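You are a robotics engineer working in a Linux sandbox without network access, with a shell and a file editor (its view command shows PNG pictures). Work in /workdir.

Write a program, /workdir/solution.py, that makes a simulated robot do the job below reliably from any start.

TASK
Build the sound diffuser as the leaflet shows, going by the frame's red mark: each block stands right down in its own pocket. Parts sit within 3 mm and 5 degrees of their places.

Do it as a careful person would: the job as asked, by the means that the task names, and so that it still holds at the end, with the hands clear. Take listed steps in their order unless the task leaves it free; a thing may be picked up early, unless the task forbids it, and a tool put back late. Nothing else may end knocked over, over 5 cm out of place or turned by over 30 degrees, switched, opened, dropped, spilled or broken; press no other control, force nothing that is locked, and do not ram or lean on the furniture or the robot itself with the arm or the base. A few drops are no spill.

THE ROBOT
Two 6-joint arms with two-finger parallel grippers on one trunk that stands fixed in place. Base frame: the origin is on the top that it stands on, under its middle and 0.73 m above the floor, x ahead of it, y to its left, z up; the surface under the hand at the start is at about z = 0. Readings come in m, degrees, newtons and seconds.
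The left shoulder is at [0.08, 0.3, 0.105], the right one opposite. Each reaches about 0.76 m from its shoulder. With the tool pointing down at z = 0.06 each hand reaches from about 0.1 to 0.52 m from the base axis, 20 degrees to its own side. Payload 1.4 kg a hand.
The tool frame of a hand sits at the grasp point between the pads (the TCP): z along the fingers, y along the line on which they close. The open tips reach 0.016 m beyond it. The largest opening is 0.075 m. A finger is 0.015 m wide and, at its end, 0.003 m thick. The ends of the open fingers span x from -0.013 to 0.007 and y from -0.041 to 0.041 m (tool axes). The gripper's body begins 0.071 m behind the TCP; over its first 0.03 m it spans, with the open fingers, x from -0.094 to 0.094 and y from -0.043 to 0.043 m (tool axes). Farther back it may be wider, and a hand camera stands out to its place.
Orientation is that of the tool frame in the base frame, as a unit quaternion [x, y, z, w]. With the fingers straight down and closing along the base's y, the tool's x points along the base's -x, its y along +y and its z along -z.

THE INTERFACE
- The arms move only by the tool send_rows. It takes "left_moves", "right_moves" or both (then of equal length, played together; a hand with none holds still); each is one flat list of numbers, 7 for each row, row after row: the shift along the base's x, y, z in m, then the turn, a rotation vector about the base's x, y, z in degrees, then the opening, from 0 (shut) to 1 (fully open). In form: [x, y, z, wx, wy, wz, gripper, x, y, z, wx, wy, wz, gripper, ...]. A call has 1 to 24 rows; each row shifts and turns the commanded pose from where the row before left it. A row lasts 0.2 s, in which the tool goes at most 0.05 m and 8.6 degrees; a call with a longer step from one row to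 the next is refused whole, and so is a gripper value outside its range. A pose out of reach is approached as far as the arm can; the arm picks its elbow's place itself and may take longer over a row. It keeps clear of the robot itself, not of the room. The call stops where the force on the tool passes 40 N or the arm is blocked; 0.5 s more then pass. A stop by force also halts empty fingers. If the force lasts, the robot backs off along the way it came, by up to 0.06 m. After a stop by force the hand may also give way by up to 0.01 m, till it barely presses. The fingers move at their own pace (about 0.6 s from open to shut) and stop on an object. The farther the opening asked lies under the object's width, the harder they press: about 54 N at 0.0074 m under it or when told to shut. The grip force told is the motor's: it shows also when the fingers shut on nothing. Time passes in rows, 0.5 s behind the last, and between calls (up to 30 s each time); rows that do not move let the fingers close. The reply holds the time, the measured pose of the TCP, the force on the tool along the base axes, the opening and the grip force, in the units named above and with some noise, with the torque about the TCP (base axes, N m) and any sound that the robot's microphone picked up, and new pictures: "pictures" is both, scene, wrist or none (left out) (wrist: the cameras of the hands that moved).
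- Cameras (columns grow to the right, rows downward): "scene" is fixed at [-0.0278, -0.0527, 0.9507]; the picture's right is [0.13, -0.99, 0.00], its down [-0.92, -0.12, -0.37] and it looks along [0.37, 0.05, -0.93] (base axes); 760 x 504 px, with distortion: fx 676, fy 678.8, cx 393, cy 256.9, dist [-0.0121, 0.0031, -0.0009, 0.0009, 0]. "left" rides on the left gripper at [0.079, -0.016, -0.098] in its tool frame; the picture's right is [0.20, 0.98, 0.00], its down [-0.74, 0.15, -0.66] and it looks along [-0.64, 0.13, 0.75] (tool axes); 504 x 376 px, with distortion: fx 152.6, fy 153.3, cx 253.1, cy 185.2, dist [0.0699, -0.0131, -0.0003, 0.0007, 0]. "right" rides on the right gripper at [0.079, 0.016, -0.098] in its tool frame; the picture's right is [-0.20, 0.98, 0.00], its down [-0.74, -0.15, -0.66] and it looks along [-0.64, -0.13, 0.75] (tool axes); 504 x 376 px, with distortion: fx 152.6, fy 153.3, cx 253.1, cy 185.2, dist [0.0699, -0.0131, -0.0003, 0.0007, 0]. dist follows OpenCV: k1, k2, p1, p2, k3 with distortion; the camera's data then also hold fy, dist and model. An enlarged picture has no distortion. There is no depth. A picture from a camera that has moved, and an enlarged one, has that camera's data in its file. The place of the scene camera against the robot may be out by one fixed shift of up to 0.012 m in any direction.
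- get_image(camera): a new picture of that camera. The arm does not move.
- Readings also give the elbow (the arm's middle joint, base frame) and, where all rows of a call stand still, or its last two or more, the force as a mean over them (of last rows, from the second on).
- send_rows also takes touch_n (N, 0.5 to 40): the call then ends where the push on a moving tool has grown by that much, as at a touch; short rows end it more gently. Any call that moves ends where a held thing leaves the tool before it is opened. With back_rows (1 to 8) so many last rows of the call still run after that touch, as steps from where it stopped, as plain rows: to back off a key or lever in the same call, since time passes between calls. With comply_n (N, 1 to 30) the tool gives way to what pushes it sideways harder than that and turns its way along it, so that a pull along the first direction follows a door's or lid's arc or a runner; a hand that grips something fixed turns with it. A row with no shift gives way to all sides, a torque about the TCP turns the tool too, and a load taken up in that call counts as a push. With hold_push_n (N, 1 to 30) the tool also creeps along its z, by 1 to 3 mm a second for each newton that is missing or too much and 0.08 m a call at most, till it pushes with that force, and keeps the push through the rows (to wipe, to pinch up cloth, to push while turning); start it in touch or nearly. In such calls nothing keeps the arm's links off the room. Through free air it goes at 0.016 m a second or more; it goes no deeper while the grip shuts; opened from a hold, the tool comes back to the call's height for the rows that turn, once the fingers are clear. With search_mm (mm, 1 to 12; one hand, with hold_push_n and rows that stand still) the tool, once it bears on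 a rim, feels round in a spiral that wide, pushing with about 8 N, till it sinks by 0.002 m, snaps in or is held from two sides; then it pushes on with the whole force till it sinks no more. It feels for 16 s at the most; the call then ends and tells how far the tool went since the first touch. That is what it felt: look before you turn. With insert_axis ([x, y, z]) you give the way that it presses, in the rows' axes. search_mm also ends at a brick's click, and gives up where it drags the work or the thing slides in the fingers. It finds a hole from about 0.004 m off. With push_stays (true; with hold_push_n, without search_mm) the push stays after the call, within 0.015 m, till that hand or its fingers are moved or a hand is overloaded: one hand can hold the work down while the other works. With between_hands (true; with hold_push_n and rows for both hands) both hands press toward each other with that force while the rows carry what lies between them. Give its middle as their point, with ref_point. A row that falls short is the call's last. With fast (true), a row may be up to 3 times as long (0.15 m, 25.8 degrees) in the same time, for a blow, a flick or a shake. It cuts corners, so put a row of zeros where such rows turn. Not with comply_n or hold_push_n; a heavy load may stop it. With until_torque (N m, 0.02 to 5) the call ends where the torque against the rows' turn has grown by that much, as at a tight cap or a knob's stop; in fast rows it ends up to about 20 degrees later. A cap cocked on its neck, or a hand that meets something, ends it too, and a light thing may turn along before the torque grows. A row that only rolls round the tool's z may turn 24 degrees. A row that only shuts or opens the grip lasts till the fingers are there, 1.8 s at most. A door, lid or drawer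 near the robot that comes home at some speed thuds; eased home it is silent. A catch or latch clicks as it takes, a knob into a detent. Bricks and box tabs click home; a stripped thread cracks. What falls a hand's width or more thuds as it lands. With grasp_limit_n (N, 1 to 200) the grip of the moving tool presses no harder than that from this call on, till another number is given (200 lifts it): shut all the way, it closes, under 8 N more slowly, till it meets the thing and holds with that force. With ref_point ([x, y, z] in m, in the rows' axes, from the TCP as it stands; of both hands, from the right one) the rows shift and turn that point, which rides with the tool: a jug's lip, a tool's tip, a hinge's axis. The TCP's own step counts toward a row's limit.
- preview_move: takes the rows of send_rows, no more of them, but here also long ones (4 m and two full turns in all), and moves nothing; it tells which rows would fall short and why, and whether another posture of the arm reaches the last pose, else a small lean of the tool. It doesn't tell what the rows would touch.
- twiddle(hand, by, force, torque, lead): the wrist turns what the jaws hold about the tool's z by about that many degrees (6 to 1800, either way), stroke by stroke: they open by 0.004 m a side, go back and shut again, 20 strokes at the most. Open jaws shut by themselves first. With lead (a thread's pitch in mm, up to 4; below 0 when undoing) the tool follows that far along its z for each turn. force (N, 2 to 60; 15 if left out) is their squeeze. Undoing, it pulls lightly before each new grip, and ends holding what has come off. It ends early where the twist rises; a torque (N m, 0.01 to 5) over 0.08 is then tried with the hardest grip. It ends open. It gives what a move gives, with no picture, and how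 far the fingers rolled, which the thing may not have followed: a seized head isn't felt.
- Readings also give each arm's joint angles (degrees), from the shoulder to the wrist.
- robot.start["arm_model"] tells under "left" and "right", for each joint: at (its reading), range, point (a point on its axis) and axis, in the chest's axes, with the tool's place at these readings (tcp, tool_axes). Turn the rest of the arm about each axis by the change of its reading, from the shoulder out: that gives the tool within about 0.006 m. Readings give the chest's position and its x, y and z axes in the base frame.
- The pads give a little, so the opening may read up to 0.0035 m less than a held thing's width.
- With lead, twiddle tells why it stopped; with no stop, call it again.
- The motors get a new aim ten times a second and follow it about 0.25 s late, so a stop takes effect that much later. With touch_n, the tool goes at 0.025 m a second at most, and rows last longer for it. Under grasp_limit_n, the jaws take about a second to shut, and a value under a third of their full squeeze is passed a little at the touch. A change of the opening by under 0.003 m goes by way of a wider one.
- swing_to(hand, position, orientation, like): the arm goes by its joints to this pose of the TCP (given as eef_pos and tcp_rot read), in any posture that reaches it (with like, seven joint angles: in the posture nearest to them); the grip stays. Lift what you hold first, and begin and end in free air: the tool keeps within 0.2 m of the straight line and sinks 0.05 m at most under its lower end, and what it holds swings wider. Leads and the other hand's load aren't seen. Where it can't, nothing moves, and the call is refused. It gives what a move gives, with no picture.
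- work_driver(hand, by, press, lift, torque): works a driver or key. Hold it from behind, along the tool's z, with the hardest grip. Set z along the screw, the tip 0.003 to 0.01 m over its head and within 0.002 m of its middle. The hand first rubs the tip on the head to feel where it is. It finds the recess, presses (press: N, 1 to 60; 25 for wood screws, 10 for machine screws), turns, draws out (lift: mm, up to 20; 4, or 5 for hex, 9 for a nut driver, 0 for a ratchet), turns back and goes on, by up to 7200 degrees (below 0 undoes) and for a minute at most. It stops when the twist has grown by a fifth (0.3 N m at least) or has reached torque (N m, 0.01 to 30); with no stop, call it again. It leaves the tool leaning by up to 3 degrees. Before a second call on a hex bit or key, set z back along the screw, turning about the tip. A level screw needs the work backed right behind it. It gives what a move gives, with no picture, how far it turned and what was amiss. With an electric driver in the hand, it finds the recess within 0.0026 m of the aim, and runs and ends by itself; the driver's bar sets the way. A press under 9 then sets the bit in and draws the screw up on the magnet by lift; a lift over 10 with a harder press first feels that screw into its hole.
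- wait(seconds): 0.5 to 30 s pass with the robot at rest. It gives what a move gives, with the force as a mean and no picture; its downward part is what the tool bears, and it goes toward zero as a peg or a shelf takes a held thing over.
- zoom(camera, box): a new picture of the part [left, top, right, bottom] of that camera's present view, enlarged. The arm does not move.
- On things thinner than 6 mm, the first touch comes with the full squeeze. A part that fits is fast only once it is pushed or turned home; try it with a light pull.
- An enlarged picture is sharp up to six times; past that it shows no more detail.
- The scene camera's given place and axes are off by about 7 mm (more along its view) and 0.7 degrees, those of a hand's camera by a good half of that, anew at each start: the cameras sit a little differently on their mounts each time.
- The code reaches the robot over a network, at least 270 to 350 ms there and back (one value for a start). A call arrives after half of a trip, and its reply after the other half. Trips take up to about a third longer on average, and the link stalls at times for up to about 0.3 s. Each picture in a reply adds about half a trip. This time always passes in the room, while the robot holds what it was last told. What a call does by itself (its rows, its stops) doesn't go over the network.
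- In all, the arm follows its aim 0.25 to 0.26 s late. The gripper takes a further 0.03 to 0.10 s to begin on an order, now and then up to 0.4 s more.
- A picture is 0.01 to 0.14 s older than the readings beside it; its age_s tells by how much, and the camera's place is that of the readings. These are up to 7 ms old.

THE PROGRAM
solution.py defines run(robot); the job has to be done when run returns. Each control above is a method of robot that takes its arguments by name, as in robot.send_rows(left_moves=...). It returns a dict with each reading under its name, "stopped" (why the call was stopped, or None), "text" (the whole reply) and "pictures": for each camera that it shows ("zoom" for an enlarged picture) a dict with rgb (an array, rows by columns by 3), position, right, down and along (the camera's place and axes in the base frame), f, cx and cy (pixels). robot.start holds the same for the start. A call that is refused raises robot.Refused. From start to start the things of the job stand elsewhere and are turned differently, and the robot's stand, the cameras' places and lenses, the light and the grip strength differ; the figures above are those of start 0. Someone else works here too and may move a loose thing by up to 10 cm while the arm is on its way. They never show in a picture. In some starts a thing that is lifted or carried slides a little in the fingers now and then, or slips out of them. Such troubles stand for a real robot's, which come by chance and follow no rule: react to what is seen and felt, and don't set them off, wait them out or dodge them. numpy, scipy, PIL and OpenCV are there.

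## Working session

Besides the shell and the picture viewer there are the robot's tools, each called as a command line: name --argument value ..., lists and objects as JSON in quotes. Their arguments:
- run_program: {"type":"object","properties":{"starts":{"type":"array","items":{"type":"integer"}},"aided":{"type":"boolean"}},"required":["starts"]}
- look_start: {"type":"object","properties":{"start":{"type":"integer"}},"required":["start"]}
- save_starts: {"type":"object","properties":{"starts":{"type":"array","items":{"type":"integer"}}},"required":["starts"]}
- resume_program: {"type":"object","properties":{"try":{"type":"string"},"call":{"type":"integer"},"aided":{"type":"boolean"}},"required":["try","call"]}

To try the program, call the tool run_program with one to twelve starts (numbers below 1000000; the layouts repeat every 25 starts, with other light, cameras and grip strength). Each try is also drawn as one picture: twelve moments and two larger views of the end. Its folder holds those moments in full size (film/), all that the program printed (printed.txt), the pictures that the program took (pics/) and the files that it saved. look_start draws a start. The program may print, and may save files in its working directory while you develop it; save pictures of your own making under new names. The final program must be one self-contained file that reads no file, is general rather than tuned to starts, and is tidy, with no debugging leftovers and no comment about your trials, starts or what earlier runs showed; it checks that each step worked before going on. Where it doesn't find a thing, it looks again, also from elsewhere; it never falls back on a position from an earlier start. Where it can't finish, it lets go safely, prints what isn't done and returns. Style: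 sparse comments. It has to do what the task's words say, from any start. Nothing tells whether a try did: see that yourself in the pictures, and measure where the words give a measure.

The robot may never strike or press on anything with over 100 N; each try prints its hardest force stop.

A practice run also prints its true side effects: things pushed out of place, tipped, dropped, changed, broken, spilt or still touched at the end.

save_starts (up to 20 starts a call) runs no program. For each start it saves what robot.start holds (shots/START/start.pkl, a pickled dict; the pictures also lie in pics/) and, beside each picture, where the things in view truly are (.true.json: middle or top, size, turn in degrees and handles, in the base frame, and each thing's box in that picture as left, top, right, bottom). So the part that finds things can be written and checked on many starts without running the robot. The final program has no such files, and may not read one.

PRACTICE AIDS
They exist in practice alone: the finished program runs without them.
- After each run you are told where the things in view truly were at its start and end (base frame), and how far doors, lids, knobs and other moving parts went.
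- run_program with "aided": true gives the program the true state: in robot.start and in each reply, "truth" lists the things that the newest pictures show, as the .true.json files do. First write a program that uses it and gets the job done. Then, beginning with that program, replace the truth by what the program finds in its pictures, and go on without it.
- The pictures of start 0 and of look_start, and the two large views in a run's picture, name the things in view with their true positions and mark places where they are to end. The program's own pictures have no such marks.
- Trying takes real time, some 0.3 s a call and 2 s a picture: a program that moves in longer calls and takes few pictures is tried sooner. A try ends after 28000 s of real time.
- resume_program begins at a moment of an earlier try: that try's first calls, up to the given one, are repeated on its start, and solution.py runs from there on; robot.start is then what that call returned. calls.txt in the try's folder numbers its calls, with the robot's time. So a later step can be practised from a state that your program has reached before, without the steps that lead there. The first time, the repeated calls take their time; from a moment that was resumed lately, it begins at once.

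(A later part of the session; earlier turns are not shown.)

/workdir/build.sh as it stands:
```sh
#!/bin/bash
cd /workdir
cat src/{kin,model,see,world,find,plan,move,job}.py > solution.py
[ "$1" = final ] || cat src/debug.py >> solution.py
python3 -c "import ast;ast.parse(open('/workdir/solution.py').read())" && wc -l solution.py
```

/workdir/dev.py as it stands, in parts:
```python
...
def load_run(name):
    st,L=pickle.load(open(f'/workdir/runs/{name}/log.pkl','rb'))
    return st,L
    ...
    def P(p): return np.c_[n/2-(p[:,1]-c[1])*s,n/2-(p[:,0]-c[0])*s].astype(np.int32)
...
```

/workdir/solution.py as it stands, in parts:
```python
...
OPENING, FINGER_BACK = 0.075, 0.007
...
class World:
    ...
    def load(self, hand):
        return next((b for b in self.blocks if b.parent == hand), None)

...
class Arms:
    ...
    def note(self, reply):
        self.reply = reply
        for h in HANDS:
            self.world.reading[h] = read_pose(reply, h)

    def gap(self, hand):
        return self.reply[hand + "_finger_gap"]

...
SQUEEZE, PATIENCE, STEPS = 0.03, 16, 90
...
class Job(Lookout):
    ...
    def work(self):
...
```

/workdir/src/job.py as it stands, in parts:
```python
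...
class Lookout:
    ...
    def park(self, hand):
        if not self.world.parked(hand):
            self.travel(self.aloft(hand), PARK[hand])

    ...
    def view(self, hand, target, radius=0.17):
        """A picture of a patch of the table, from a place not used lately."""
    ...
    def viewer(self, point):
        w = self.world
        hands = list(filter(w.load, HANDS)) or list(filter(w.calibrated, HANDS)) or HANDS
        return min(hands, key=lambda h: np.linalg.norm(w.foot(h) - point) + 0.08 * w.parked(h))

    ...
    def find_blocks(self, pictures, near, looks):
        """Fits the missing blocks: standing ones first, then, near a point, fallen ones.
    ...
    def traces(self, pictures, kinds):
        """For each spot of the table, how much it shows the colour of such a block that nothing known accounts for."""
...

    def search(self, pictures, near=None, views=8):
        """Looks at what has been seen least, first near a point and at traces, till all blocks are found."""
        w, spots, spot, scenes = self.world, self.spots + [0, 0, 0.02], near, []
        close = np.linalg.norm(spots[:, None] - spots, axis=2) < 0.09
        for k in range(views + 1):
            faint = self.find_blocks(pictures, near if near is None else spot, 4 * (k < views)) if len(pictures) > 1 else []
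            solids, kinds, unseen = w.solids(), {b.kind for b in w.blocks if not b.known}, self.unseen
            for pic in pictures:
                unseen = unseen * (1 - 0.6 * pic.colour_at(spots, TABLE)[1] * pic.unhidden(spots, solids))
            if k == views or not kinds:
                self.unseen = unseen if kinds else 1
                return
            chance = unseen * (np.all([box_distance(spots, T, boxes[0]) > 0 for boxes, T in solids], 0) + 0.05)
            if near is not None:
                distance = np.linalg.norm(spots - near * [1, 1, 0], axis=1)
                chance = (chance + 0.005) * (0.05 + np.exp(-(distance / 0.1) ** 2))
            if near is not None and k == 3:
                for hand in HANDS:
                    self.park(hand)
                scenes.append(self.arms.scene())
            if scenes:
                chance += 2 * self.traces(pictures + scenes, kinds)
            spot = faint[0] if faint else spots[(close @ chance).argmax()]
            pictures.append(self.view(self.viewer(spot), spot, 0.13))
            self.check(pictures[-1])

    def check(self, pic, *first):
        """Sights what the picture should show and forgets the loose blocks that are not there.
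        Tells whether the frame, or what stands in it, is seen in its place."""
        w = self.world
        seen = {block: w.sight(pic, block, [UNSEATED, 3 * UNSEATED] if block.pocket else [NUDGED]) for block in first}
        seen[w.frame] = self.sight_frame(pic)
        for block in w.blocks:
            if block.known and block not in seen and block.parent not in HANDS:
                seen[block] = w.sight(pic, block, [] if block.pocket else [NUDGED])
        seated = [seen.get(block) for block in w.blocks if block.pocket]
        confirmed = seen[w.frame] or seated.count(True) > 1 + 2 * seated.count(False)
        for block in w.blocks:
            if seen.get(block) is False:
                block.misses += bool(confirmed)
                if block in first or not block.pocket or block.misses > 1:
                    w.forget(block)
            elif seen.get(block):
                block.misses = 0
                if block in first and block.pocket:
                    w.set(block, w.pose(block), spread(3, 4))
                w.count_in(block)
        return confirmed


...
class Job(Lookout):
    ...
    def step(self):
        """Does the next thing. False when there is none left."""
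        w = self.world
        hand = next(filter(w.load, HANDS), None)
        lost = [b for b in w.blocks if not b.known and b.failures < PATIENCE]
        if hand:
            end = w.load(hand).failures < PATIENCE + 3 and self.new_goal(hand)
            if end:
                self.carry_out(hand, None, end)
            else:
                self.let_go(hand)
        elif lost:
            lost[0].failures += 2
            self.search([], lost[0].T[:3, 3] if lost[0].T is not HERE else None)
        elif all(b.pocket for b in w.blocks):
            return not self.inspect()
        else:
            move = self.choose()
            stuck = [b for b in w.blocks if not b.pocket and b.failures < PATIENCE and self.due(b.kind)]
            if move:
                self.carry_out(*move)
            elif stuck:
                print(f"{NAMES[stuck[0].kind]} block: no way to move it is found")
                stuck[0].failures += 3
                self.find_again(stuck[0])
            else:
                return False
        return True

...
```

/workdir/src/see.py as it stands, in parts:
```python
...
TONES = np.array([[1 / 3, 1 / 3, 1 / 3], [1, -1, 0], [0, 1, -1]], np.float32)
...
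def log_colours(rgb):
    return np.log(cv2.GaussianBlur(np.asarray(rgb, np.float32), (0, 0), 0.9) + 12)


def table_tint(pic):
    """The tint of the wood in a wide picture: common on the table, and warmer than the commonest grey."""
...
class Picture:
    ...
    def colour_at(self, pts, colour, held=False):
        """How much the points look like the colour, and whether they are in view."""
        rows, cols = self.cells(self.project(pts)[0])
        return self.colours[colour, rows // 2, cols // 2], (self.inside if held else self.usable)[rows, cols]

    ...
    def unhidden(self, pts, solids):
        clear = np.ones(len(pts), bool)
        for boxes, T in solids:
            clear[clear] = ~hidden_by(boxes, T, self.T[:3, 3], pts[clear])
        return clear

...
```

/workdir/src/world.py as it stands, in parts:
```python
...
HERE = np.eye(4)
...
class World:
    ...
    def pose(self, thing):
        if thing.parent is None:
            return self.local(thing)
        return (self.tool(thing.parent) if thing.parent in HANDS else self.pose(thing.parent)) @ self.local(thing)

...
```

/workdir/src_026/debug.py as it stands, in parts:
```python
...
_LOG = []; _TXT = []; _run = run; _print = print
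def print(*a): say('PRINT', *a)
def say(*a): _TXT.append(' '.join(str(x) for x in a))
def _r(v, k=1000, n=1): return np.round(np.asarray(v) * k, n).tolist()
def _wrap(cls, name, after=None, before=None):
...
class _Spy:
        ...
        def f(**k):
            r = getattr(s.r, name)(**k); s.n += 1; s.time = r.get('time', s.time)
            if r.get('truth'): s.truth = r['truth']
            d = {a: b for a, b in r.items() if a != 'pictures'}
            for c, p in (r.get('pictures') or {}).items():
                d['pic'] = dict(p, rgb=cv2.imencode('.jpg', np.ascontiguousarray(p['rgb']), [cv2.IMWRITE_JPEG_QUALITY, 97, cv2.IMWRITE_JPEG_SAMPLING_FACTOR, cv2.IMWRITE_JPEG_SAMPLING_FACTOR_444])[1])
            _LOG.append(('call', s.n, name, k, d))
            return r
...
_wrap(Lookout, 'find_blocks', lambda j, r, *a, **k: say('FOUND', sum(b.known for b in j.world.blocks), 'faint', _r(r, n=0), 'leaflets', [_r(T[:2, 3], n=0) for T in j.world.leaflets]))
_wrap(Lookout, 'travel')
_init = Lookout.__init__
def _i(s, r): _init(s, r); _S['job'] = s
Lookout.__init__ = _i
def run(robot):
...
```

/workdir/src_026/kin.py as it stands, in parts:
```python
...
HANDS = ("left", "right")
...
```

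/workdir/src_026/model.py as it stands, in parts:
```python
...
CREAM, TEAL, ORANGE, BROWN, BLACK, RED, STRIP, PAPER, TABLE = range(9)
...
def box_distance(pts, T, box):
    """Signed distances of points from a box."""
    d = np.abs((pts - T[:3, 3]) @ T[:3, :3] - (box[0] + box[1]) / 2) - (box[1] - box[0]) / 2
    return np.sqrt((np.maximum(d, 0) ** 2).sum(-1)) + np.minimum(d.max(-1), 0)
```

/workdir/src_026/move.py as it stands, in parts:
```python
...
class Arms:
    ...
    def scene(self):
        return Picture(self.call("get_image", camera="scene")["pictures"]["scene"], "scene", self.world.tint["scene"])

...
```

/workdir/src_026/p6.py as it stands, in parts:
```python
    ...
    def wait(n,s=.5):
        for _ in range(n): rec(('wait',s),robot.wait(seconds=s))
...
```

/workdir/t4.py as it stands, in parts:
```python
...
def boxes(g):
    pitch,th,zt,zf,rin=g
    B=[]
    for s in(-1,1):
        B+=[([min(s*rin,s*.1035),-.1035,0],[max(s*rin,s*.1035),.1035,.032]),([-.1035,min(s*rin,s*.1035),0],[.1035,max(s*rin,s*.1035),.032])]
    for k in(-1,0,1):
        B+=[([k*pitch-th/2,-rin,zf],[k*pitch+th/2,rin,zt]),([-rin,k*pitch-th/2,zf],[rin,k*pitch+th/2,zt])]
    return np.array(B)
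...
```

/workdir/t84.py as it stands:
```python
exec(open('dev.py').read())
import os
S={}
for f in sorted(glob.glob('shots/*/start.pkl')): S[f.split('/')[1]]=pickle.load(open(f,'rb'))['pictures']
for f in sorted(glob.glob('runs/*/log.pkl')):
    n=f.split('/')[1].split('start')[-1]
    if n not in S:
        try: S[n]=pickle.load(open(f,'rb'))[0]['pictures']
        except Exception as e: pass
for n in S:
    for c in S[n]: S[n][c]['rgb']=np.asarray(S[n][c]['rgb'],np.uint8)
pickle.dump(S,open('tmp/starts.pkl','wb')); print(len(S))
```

```bash
cd /workdir && python3 - <<'E'
p='src/job.py'; s=open(p).read()
a=s.index('    def search(self'); b=s.index('    def check(self')
s=s[:a]+'''    def search(self, pictures, near=None, views=8):
        """Looks at what has been seen least, first near a point and at traces, till all blocks are found."""
        w, spots, focus, scenes, heed = self.world, self.spots + [0, 0, 0.02], near, [], 2
        close = np.linalg.norm(spots[:, None] - spots, axis=2) < 0.09
        for k in range(views + 1):
            faint = self.find_blocks(pictures, focus, 4 * (k < views)) if len(pictures) > 1 else []
            solids, kinds, unseen = w.solids(), {b.kind for b in w.blocks if not b.known}, self.unseen
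            for pic in pictures:
                unseen = unseen * (1 - 0.6 * pic.colour_at(spots, TABLE)[1] * pic.unhidden(spots, solids))
            if k == views or not kinds:
                self.unseen = unseen if kinds else 1
                return
            chance = unseen * (np.all([box_distance(spots, T, boxes[0]) > 0 for boxes, T in solids], 0) + 0.05)
            if near is not None:
                if k == 3:
                    for hand in HANDS:
                        self.park(hand)
                    scenes.append(self.arms.scene())
                distance = np.linalg.norm(spots - near * [1, 1, 0], axis=1)
                chance = (chance + 0.02) * (0.03 + np.exp(-(distance / 0.1) ** 2))
                chance += heed * self.traces(pictures + scenes, kinds)
            best = (close @ chance).argmax()
            spot = faint[0] if faint else spots[best]
            focus, heed = None if near is None else spot, heed * (1 - 0.3 * close[best])
            pictures.append(self.view(self.viewer(spot), spot, 0.13))
            self.check(pictures[-1])

'''+s[b:]
s=s.replace("self.search([], lost[0].T[:3, 3] if lost[0].T is not HERE else None)","self.search([], w.pose(w.frame if lost[0].T is HERE else lost[0])[:3, 3])")
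open(p,'w').write(s)
E
cat src/p7.py; sed -n 275,284p runs/027_start28014/calls.txt
```

```text
import pickle,re
def run(robot):
    w=World(robot.start); a=Arms(robot,w); OUT=[]
    for h in HANDS:
        pl=Planner(w,h,OPENING); up=pl.climb(a.q(h),.08)
        a.follow(h,[up,pl.line(up[-1],PARK[h])])
    h='left'; kin=w.kin[h]; rng=np.random.default_rng(int(robot.start['left_eef_pos'][0]*1e4)); t0=0
    for n in range(900):
        mast=n%3==2; rows=[]; last=w.reading[h]; qs=[]; ql=None; k=0
        while len(qs)<7 and k<3000:
            k+=1
            if not mast:
                r=rng.uniform(.07,.19); az=rng.uniform(-1.2,.6); p=np.array([.06+r*math.cos(az),.3+r*math.sin(az),rng.uniform(.025,.2)]); out=np.array([math.cos(az),math.sin(az),.3])
            else:
                r=rng.uniform(.06,.17); az=rng.uniform(0,1.6); p=np.array([r*math.cos(az),r*math.sin(az),rng.uniform(.025,.2)]); out=np.array([1,.1,0])
            T=pose(tool_axes(rng.uniform(-3.2,3.2),rng.uniform(-40,40)*RAD),p); q=kin.inverse(T)
            S=shifted(T,out*.08); qm=kin.inverse(S)
            if kin.room(q)<3*RAD or kin.room(qm)<3*RAD: continue
            if ql is not None and np.abs(qm-ql)[3:].max()>60*RAD: continue
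            P=([kin.forward(PARK[h]+(qm-PARK[h])*t) for t in (.25,.5,.75)] if ql is None else [])+[S,T,S]
            for U in P: rows+=[*(U[:3,3]-last[:3,3]),*(rotvec(U[:3,:3]@last[:3,:3].T)/RAD),.73]; last=U
            qs.append(q); ql=qm
        try: t=robot.preview_move(left_moves=[float(v) for v in rows])['text']
        except robot.Refused as e: t='REFUSED '+str(e)
        OUT.append((mast,qs,t))
    pickle.dump((robot.start,OUT),open('log.pkl','wb'))
275 495.4 s send_rows
276 496.6 s send_rows
277 498.4 s send_rows
278 501.5 s send_rows
279 502.9 s send_rows
280 504.5 s send_rows
281 508.8 s send_rows
282 514.6 s send_rows
283 516.4 s send_rows
284 516.7 s zoom
```

```bash
cd /workdir && cat > mkresume.py <<'E'
# dev: python3 mkresume.py RUN CALL [steps] -> solution.py that goes on from the logged state at that look
exec(open('dev.py').read())
import base64, zlib, subprocess
name,n=sys.argv[1],int(sys.argv[2]); steps=int(sys.argv[3]) if len(sys.argv)>3 else 90
st,L=load_run(name)
l=[l for l in L if l[0] in('look','pick','detour') and l[1]==n][0]
d=[l for l in L if l[0] in('detour','bare')][0]
blob=base64.b64encode(zlib.compress(pickle.dumps(({k:v for k,v in st.items() if k!='truth'},l[3],d[4],d[5])))).decode()
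subprocess.run('./build.sh')
open('solution.py','a').write(f'''

import base64, zlib
_ST, _SNAP, _SPOTS, _BARE = _pk.loads(zlib.decompress(base64.b64decode("{blob}")))
STEPS = {steps}
def _run(robot):
    robot.start = _ST
    j = Job(robot); w = j.world; s = _SNAP
    w.x = s['x'].copy(); w.P = s['P'].astype(float); w.P = (w.P + w.P.T) / 2 + 1e-12 * np.eye(len(w.x)); w.leaflets = s['leaflets']; w.zones = s['zones']; w.sightings = dict(s['sightings'])
    for t, (T, par, known, pocket) in zip([w.frame] + w.blocks, s['things']):
        t.T, t.parent, t.known, t.pocket = T, w.frame if par == 'frame' else par, known, pocket
    j.spots, j.bare = _SPOTS, _BARE
    j.arms.note(robot.wait(seconds=0.5))
    for h in HANDS: j.arms.grip[h] = SQUEEZE if w.load(h) else min(OPENING, j.arms.gap(h))
    j.raise_hands = lambda: None
    j.work()
''')
E
python3 - <<'E'
p='/workdir/src/debug.py'; s=open(p).read()
s=s.replace("_wrap(Lookout, 'travel')","_wrap(Lookout, 'travel')\n_wrap(Lookout, 'survey', lambda j, r: _LOG.append(('bare', j.arms.robot.n, None, None, j.spots, j.bare)))\n_wrap(Lookout, 'view', None, lambda j, h, t, *a: say('VIEW', h, _r(t, n=0)))")
open(p,'w').write(s)
E
python3 mkresume.py 027_start28014 284; ls -la solution.py
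```

```text
2160 solution.py
-rw-r--r-- 1 agent agent 2389363 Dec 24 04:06 solution.py
```

resume_program --try "027_start28014" --call 284 --aided true

```text
start 28014: the program ran to its end; ended at 983 s after 308 calls; force stops 0; side effects: none; picture: runs/030_start28014/film.png
truly, at the start (base frame, m): diffuser frame middle [0.343, -0.004, 0.016], turned -87.0 degrees; short block middle [0.184, -0.159, 0.015], turned -24.0 degrees; short block middle [0.179, 0.001, 0.015], turned -42.0 degrees; short block middle [0.542, 0.247, 0.015], turned -9.0 degrees; short block middle [0.348, 0.153, 0.015], turned -85.0 degrees; medium block middle [0.365, -0.17, 0.028], turned -77.0 degrees; medium block middle [0.187, -0.085, 0.028], turned -92.0 degrees; medium block middle [0.192, 0.197, 0.028], turned 167.0 degrees; medium block middle [0.256, -0.165, 0.028], turned -84.0 degrees; long block middle [0.465, -0.209, 0.04], turned -115.0 degrees; long block middle [0.285, 0.16, 0.04], turned -86.0 degrees; long block middle [0.303, 0.27, 0.04], turned -91.0 degrees; long block middle [0.398, -0.297, 0.04], turned -178.0 degrees; extra long block middle [0.481, -0.296, 0.053], turned 127.0 degrees; extra long block middle [0.221, -0.257, 0.053], turned -85.0 degrees; extra long block middle [0.456, 0.157, 0.053], turned -96.0 degrees
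truly, at the end (base frame, m): diffuser frame middle [0.343, -0.004, 0.016], turned -87.0 degrees; short block middle [0.317, 0.064, 0.033], turned -87.0 degrees; short block middle [0.37, -0.074, 0.033], turned -87.0 degrees; short block middle [0.274, -0.031, 0.033], turned 3.0 degrees; short block middle [0.412, 0.022, 0.033], turned -87.0 degrees; medium block middle [0.416, -0.071, 0.046], turned -87.0 degrees; medium block middle [0.321, -0.029, 0.046], turned -88.0 degrees; medium block middle [0.365, 0.02, 0.046], turned -178.0 degrees; medium block middle [0.27, 0.062, 0.046], turned -177.0 degrees; long block middle [0.323, -0.076, 0.058], turned -87.0 degrees; long block middle [0.41, 0.069, 0.058], turned -88.0 degrees; long block middle [0.368, -0.027, 0.058], turned -88.0 degrees; long block middle [0.272, 0.016, 0.058], turned -87.0 degrees; extra long block middle [0.319, 0.018, 0.071], turned -177.0 degrees; extra long block middle [0.276, -0.077, 0.071], turned -87.0 degrees; extra long block middle [0.414, -0.025, 0.071], turned -88.0 degrees
seated 16 calls 308 sim 982.7 real 522 cpu 38 troubles []
```

```bash
cd /workdir && grep -E "^(PRINT|PICK|PLACE|SLID|DETOUR|SEARCH|FORGET|FIND|FOUND|VIEW|!!|SEATED|   detour)" runs/030_start28014/log.txt | cut -c1-150
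```

```text
SEARCH [ 0.27304498 -0.10767077  0.13685442]
VIEW right [270.0, -122.0, 20.0]
VIEW right [270.0, -82.0, 20.0]
FOUND 15 faint [[307.0, -39.0, 96.0]] leaflets [[527.0, -19.0], [465.0, 501.0]]
VIEW right [307.0, -39.0, 96.0]
FOUND 15 faint [] leaflets [[527.0, -19.0], [465.0, 501.0]]
VIEW right [270.0, -242.0, 20.0]
FOUND 16 faint [] leaflets [[527.0, -19.0], [465.0, 501.0]]
PICK right b5 [369.0, -170.0, 27.0] lean 10 q [22.0, 15.0, 104.0, 52.0, 1.0, 11.0] cost 0.0 cpu 7
PLACE (0, 3) q [32.0, 35.0, 70.0, 67.0, 4.0, 31.0] cost 0
SEATED b5 True [0.0, -0.1, -0.1] [0.1, -0.1]
DETOUR [('b7', [268.0, -303.0, 21.0])]
   detour b7
PICK right b7 [268.0, -303.0, 21.0] lean 90 q [-16.0, -12.0, 137.0, 57.0, -0.0, 94.0] cost 1.5 cpu 10
PLACE [170.0, -82.0, 21.0] q [50.0, -1.0, 127.0, 55.0, -1.0, 80.0] cost 0.0
DETOUR [('b7', [169.0, -82.0, 21.0])]
   detour b7
PICK right b7 [169.0, -82.0, 21.0] lean 58 q [33.0, 15.0, 120.0, 64.0, -28.0, 57.0] cost 5.3 cpu 11
PLACE [170.0, -82.0, 27.0] q [91.0, -39.0, 162.0, 17.0, 46.0, 43.0] cost 0.6
PICK right b7 [173.0, -78.0, 28.0] lean 10 q [62.0, -4.0, 124.0, 52.0, 4.0, 31.0] cost 0.0 cpu 13
PLACE (3, 0) q [58.0, 33.0, 72.0, 70.0, 8.0, 57.0] cost 0
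SEATED b7 True [-0.4, 0.2, -0.2] [-0.0, -0.0]
PICK right b11 [470.0, -208.0, 40.0] lean 10 q [13.0, 33.0, 71.0, 70.0, -8.0, -49.0] cost 0.0 cpu 16
PLACE (2, 3) q [41.0, 16.0, 91.0, 67.0, -8.0, -49.0] cost 0
SEATED b11 True [0.2, 0.4, -0.4] [0.0, -0.6]
PICK right b10 [403.0, -297.0, 40.0] lean 10 q [0.0, 15.0, 97.0, 59.0, -1.0, 1.0] cost 0.0 cpu 18
PLACE (3, 1) q [56.0, 24.0, 81.0, 68.0, -7.0, -34.0] cost 0
SEATED b10 True [-0.3, 0.1, -0.1] [-0.0, -0.0]
PICK left b9 [287.0, 160.0, 40.0] lean 10 q [-32.0, -1.0, 116.0, 59.0, 10.0, 54.0] cost 0.0 cpu 21
PLACE (0, 0) q [-34.0, 33.0, 67.0, 73.0, 10.0, 54.0] cost 0
SEATED b9 True [0.9, -2.0, -0.3] [-0.5, 2.4]
PICK left b8 [305.0, 271.0, 40.0] lean 20 q [-7.0, -16.0, 128.0, 48.0, -0.0, -5.0] cost 1.2 cpu 24
PLACE (1, 2) q [-48.0, 33.0, 66.0, 68.0, -13.0, -48.0] cost 0
SEATED b8 True [0.1, -0.3, -0.1] [-0.0, -0.0]
PICK left b13 [150.0, 20.0, 53.0] lean 10 q [-71.0, 3.0, 105.0, 62.0, -2.0, -27.0] cost 0.0 cpu 26
PLACE (1, 0) q [-36.0, 24.0, 76.0, 73.0, -4.0, -37.0] cost 0
SEATED b13 True [-0.1, 0.2, -0.0] [-0.1, 0.0]
PICK right b12 [221.0, -259.0, 53.0] lean 10 q [13.0, -24.0, 128.0, 68.0, 3.0, 19.0] cost 0.0 cpu 29
PLACE (3, 3) q [44.0, 8.0, 96.0, 70.0, 6.0, 43.0] cost 0
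SEATED b12 True [-0.4, 0.2, 0.1] [-0.0, -0.1]
PICK right b15 [486.0, -295.0, 52.0] lean 20 q [3.0, 29.0, 73.0, 68.0, 16.0, 56.0] cost 0.2 cpu 31
PLACE (2, 1) q [52.0, 24.0, 75.0, 68.0, 15.0, 50.0] cost 0
SEATED b15 True [-0.1, 0.1, 0.1] [0.0, 0.0]
DETOUR [('b14', [512.0, 161.0, 49.0])]
   detour b14
PICK left b14 [512.0, 161.0, 49.0] lean 70 q [-17.0, 42.0, 57.0, 60.0, -4.0, -14.0] cost 2.0 cpu 34
PLACE [330.0, 178.0, 52.0] q [-48.0, -30.0, 158.0, -7.0, -47.0, -24.0] cost 0.0
PICK left b14 [332.0, 177.0, 53.0] lean 30 q [-30.0, -11.0, 122.0, 44.0, -14.0, -30.0] cost 0.6 cpu 35
PLACE (0, 2) q [-46.0, 34.0, 63.0, 63.0, -20.0, -44.0] cost 0
VIEW left [347.0, -4.0, 0.0]
VIEW left [347.0, -4.0, 0.0]
VIEW left [347.0, -4.0, 0.0]
PRINT All sixteen blocks stand in their pockets.
```

save_starts --starts '[500040,500041,500042,500043,500044,500045,500046,500047,500048,500049,500050,500051,500052,500053,500054,500055,500056,500057,500058,500059]'

```text
shots/500040: start.pkl, pics/000_scene.true.json, pics/000_right.true.json, pics/000_left.true.json
shots/500041: start.pkl, pics/000_scene.true.json, pics/000_right.true.json, pics/000_left.true.json
shots/500042: start.pkl, pics/000_scene.true.json, pics/000_right.true.json, pics/000_left.true.json
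shots/500043: start.pkl, pics/000_scene.true.json, pics/000_right.true.json, pics/000_left.true.json
shots/500044: start.pkl, pics/000_scene.true.json, pics/000_right.true.json, pics/000_left.true.json
shots/500045: start.pkl, pics/000_scene.true.json, pics/000_right.true.json, pics/000_left.true.json
shots/500046: start.pkl, pics/000_scene.true.json, pics/000_right.true.json, pics/000_left.true.json
shots/500047: start.pkl, pics/000_scene.true.json, pics/000_right.true.json, pics/000_left.true.json
shots/500048: start.pkl, pics/000_scene.true.json, pics/000_right.true.json, pics/000_left.true.json
shots/500049: start.pkl, pics/000_scene.true.json, pics/000_right.true.json, pics/000_left.true.json
shots/500050: start.pkl, pics/000_scene.true.json, pics/000_right.true.json, pics/000_left.true.json
shots/500051: start.pkl, pics/000_scene.true.json, pics/000_right.true.json, pics/000_left.true.json
shots/500052: start.pkl, pics/000_scene.true.json, pics/000_right.true.json, pics/000_left.true.json
shots/500053: start.pkl, pics/000_scene.true.json, pics/000_right.true.json, pics/000_left.true.json
shots/500054: start.pkl, pics/000_scene.true.json, pics/000_right.true.json, pics/000_left.true.json
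shots/500055: start.pkl, pics/000_scene.true.json, pics/000_right.true.json, pics/000_left.true.json
shots/500056: start.pkl, pics/000_scene.true.json, pics/000_right.true.json, pics/000_left.true.json
shots/500057: start.pkl, pics/000_scene.true.json, pics/000_right.true.json, pics/000_left.true.json
shots/500058: start.pkl, pics/000_scene.true.json, pics/000_right.true.json, pics/000_left.true.json
shots/500059: start.pkl, pics/000_scene.true.json, pics/000_right.true.json, pics/000_left.true.json
```

save_starts --starts '[500060,500061,500062,500063,500064,500065,500066,500067,500068,500069,500070,500071,500072,500073,500074,500075,500076,500077,500078,500079]'

```text
shots/500060: start.pkl, pics/000_scene.true.json, pics/000_right.true.json, pics/000_left.true.json
shots/500061: start.pkl, pics/000_scene.true.json, pics/000_right.true.json, pics/000_left.true.json
shots/500062: start.pkl, pics/000_scene.true.json, pics/000_right.true.json, pics/000_left.true.json
shots/500063: start.pkl, pics/000_scene.true.json, pics/000_right.true.json, pics/000_left.true.json
shots/500064: start.pkl, pics/000_scene.true.json, pics/000_right.true.json, pics/000_left.true.json
shots/500065: start.pkl, pics/000_scene.true.json, pics/000_right.true.json, pics/000_left.true.json
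shots/500066: start.pkl, pics/000_scene.true.json, pics/000_right.true.json, pics/000_left.true.json
shots/500067: start.pkl, pics/000_scene.true.json, pics/000_right.true.json, pics/000_left.true.json
shots/500068: start.pkl, pics/000_scene.true.json, pics/000_right.true.json, pics/000_left.true.json
shots/500069: start.pkl, pics/000_scene.true.json, pics/000_right.true.json, pics/000_left.true.json
shots/500070: start.pkl, pics/000_scene.true.json, pics/000_right.true.json, pics/000_left.true.json
shots/500071: start.pkl, pics/000_scene.true.json, pics/000_right.true.json, pics/000_left.true.json
shots/500072: start.pkl, pics/000_scene.true.json, pics/000_right.true.json, pics/000_left.true.json
shots/500073: start.pkl, pics/000_scene.true.json, pics/000_right.true.json, pics/000_left.true.json
shots/500074: start.pkl, pics/000_scene.true.json, pics/000_right.true.json, pics/000_left.true.json
shots/500075: start.pkl, pics/000_scene.true.json, pics/000_right.true.json, pics/000_left.true.json
shots/500076: start.pkl, pics/000_scene.true.json, pics/000_right.true.json, pics/000_left.true.json
shots/500077: start.pkl, pics/000_scene.true.json, pics/000_right.true.json, pics/000_left.true.json
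shots/500078: start.pkl, pics/000_scene.true.json, pics/000_right.true.json, pics/000_left.true.json
shots/500079: start.pkl, pics/000_scene.true.json, pics/000_right.true.json, pics/000_left.true.json
```

save_starts --starts '[500080,500081,500082,500083,500084,500085,500086,500087,500088,500089,500090,500091,500092,500093,500094,500095,500096,500097,500098,500099]'

```text
shots/500080: start.pkl, pics/000_scene.true.json, pics/000_right.true.json, pics/000_left.true.json
shots/500081: start.pkl, pics/000_scene.true.json, pics/000_right.true.json, pics/000_left.true.json
shots/500082: start.pkl, pics/000_scene.true.json, pics/000_right.true.json, pics/000_left.true.json
shots/500083: start.pkl, pics/000_scene.true.json, pics/000_right.true.json, pics/000_left.true.json
shots/500084: start.pkl, pics/000_scene.true.json, pics/000_right.true.json, pics/000_left.true.json
shots/500085: start.pkl, pics/000_scene.true.json, pics/000_right.true.json, pics/000_left.true.json
shots/500086: start.pkl, pics/000_scene.true.json, pics/000_right.true.json, pics/000_left.true.json
shots/500087: start.pkl, pics/000_scene.true.json, pics/000_right.true.json, pics/000_left.true.json
shots/500088: start.pkl, pics/000_scene.true.json, pics/000_right.true.json, pics/000_left.true.json
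shots/500089: start.pkl, pics/000_scene.true.json, pics/000_right.true.json, pics/000_left.true.json
shots/500090: start.pkl, pics/000_scene.true.json, pics/000_right.true.json, pics/000_left.true.json
shots/500091: start.pkl, pics/000_scene.true.json, pics/000_right.true.json, pics/000_left.true.json
shots/500092: start.pkl, pics/000_scene.true.json, pics/000_right.true.json, pics/000_left.true.json
shots/500093: start.pkl, pics/000_scene.true.json, pics/000_right.true.json, pics/000_left.true.json
shots/500094: start.pkl, pics/000_scene.true.json, pics/000_right.true.json, pics/000_left.true.json
shots/500095: start.pkl, pics/000_scene.true.json, pics/000_right.true.json, pics/000_left.true.json
shots/500096: start.pkl, pics/000_scene.true.json, pics/000_right.true.json, pics/000_left.true.json
shots/500097: start.pkl, pics/000_scene.true.json, pics/000_right.true.json, pics/000_left.true.json
shots/500098: start.pkl, pics/000_scene.true.json, pics/000_right.true.json, pics/000_left.true.json
shots/500099: start.pkl, pics/000_scene.true.json, pics/000_right.true.json, pics/000_left.true.json
```

```bash
cd /workdir && python3 t84.py && cat > t88.py <<'E'
exec(open('dev.py').read())
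S=pickle.load(open('tmp/starts.pkl','rb'))
ran={d.split('start')[-1] for d in glob.glob('runs/*')}
names=list(S); F=[]
for n in names:
    P=S[n]; f=[]
    for c in ('left','right'):
        p=P[c]; rgb=p['rgb']; t=table_tint(p); tones=log_colours(rgb)@TONES.T; wood=(np.abs(tones[...,1:]-t)<[.035,.06]).all(2)
        g=rgb.mean(2).astype('f4'); hp=np.abs(g-cv2.GaussianBlur(g,(0,0),1))
        gr=np.hypot(cv2.Sobel(g,-1,1,0),cv2.Sobel(g,-1,0,1)); g2=cv2.GaussianBlur(g,(0,0),2); gr2=np.hypot(cv2.Sobel(g2,-1,1,0),cv2.Sobel(g2,-1,0,1))
        f.append([*t,np.median(g[wood]),np.median(hp[wood])/np.median(g[wood])*100,np.percentile(gr,99)/np.percentile(gr2,99),p['f']])
    F.append(f)
F=np.array(F); lab=['rg','gb','bright','noise','sharp','f']
isran=np.array([n in ran for n in names])
for k in range(6):
    for s in (1,-1):
        v=(s*F[...,k]).max(1); o=np.argsort(-v)
        print(lab[k],s,'ran max',(s*v[isran].max()).round(3),[(names[i],round(float(s*v[i]),3)) for i in o if not isran[i] and int(names[i])>1000][:3])
E
python3 t88.py
```

```text
239
rg 1 ran max 0.338 [('500098', 0.291), ('500069', 0.281), ('500041', 0.272)]
rg -1 ran max 0.074 [('500006', 0.144), ('500033', 0.144), ('500039', 0.148)]
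gb 1 ran max 0.468 [('500076', 0.496), ('500093', 0.471), ('500021', 0.445)]
gb -1 ran max 0.253 [('500068', 0.287), ('500031', 0.296), ('500077', 0.311)]
bright 1 ran max 159.667 [('500047', 165.0), ('500002', 161.667), ('500093', 157.667)]
bright -1 ran max 53.0 [('500016', 76.667), ('500067', 77.667), ('500063', 84.0)]
noise 1 ran max 1.694 [('500016', 1.597), ('500011', 1.574), ('500082', 1.303)]
noise -1 ran max 0.264 [('500043', 0.284), ('500018', 0.301), ('500042', 0.306)]
sharp 1 ran max 3.05 [('500065', 3.007), ('500097', 2.88), ('500005', 2.878)]
sharp -1 ran max 1.696 [('500042', 1.762), ('500049', 1.772), ('500038', 1.793)]
f 1 ran max 152.6 [('500000', 152.6), ('500001', 152.6), ('500002', 152.6)]
f -1 ran max 152.6 [('500000', 152.6), ('500001', 152.6), ('500002', 152.6)]
```

```bash
cd /workdir && ./build.sh && awk 'length>120' src/{kin,model,see,world,find,plan,move,job}.py
```

```text
2160 solution.py
```

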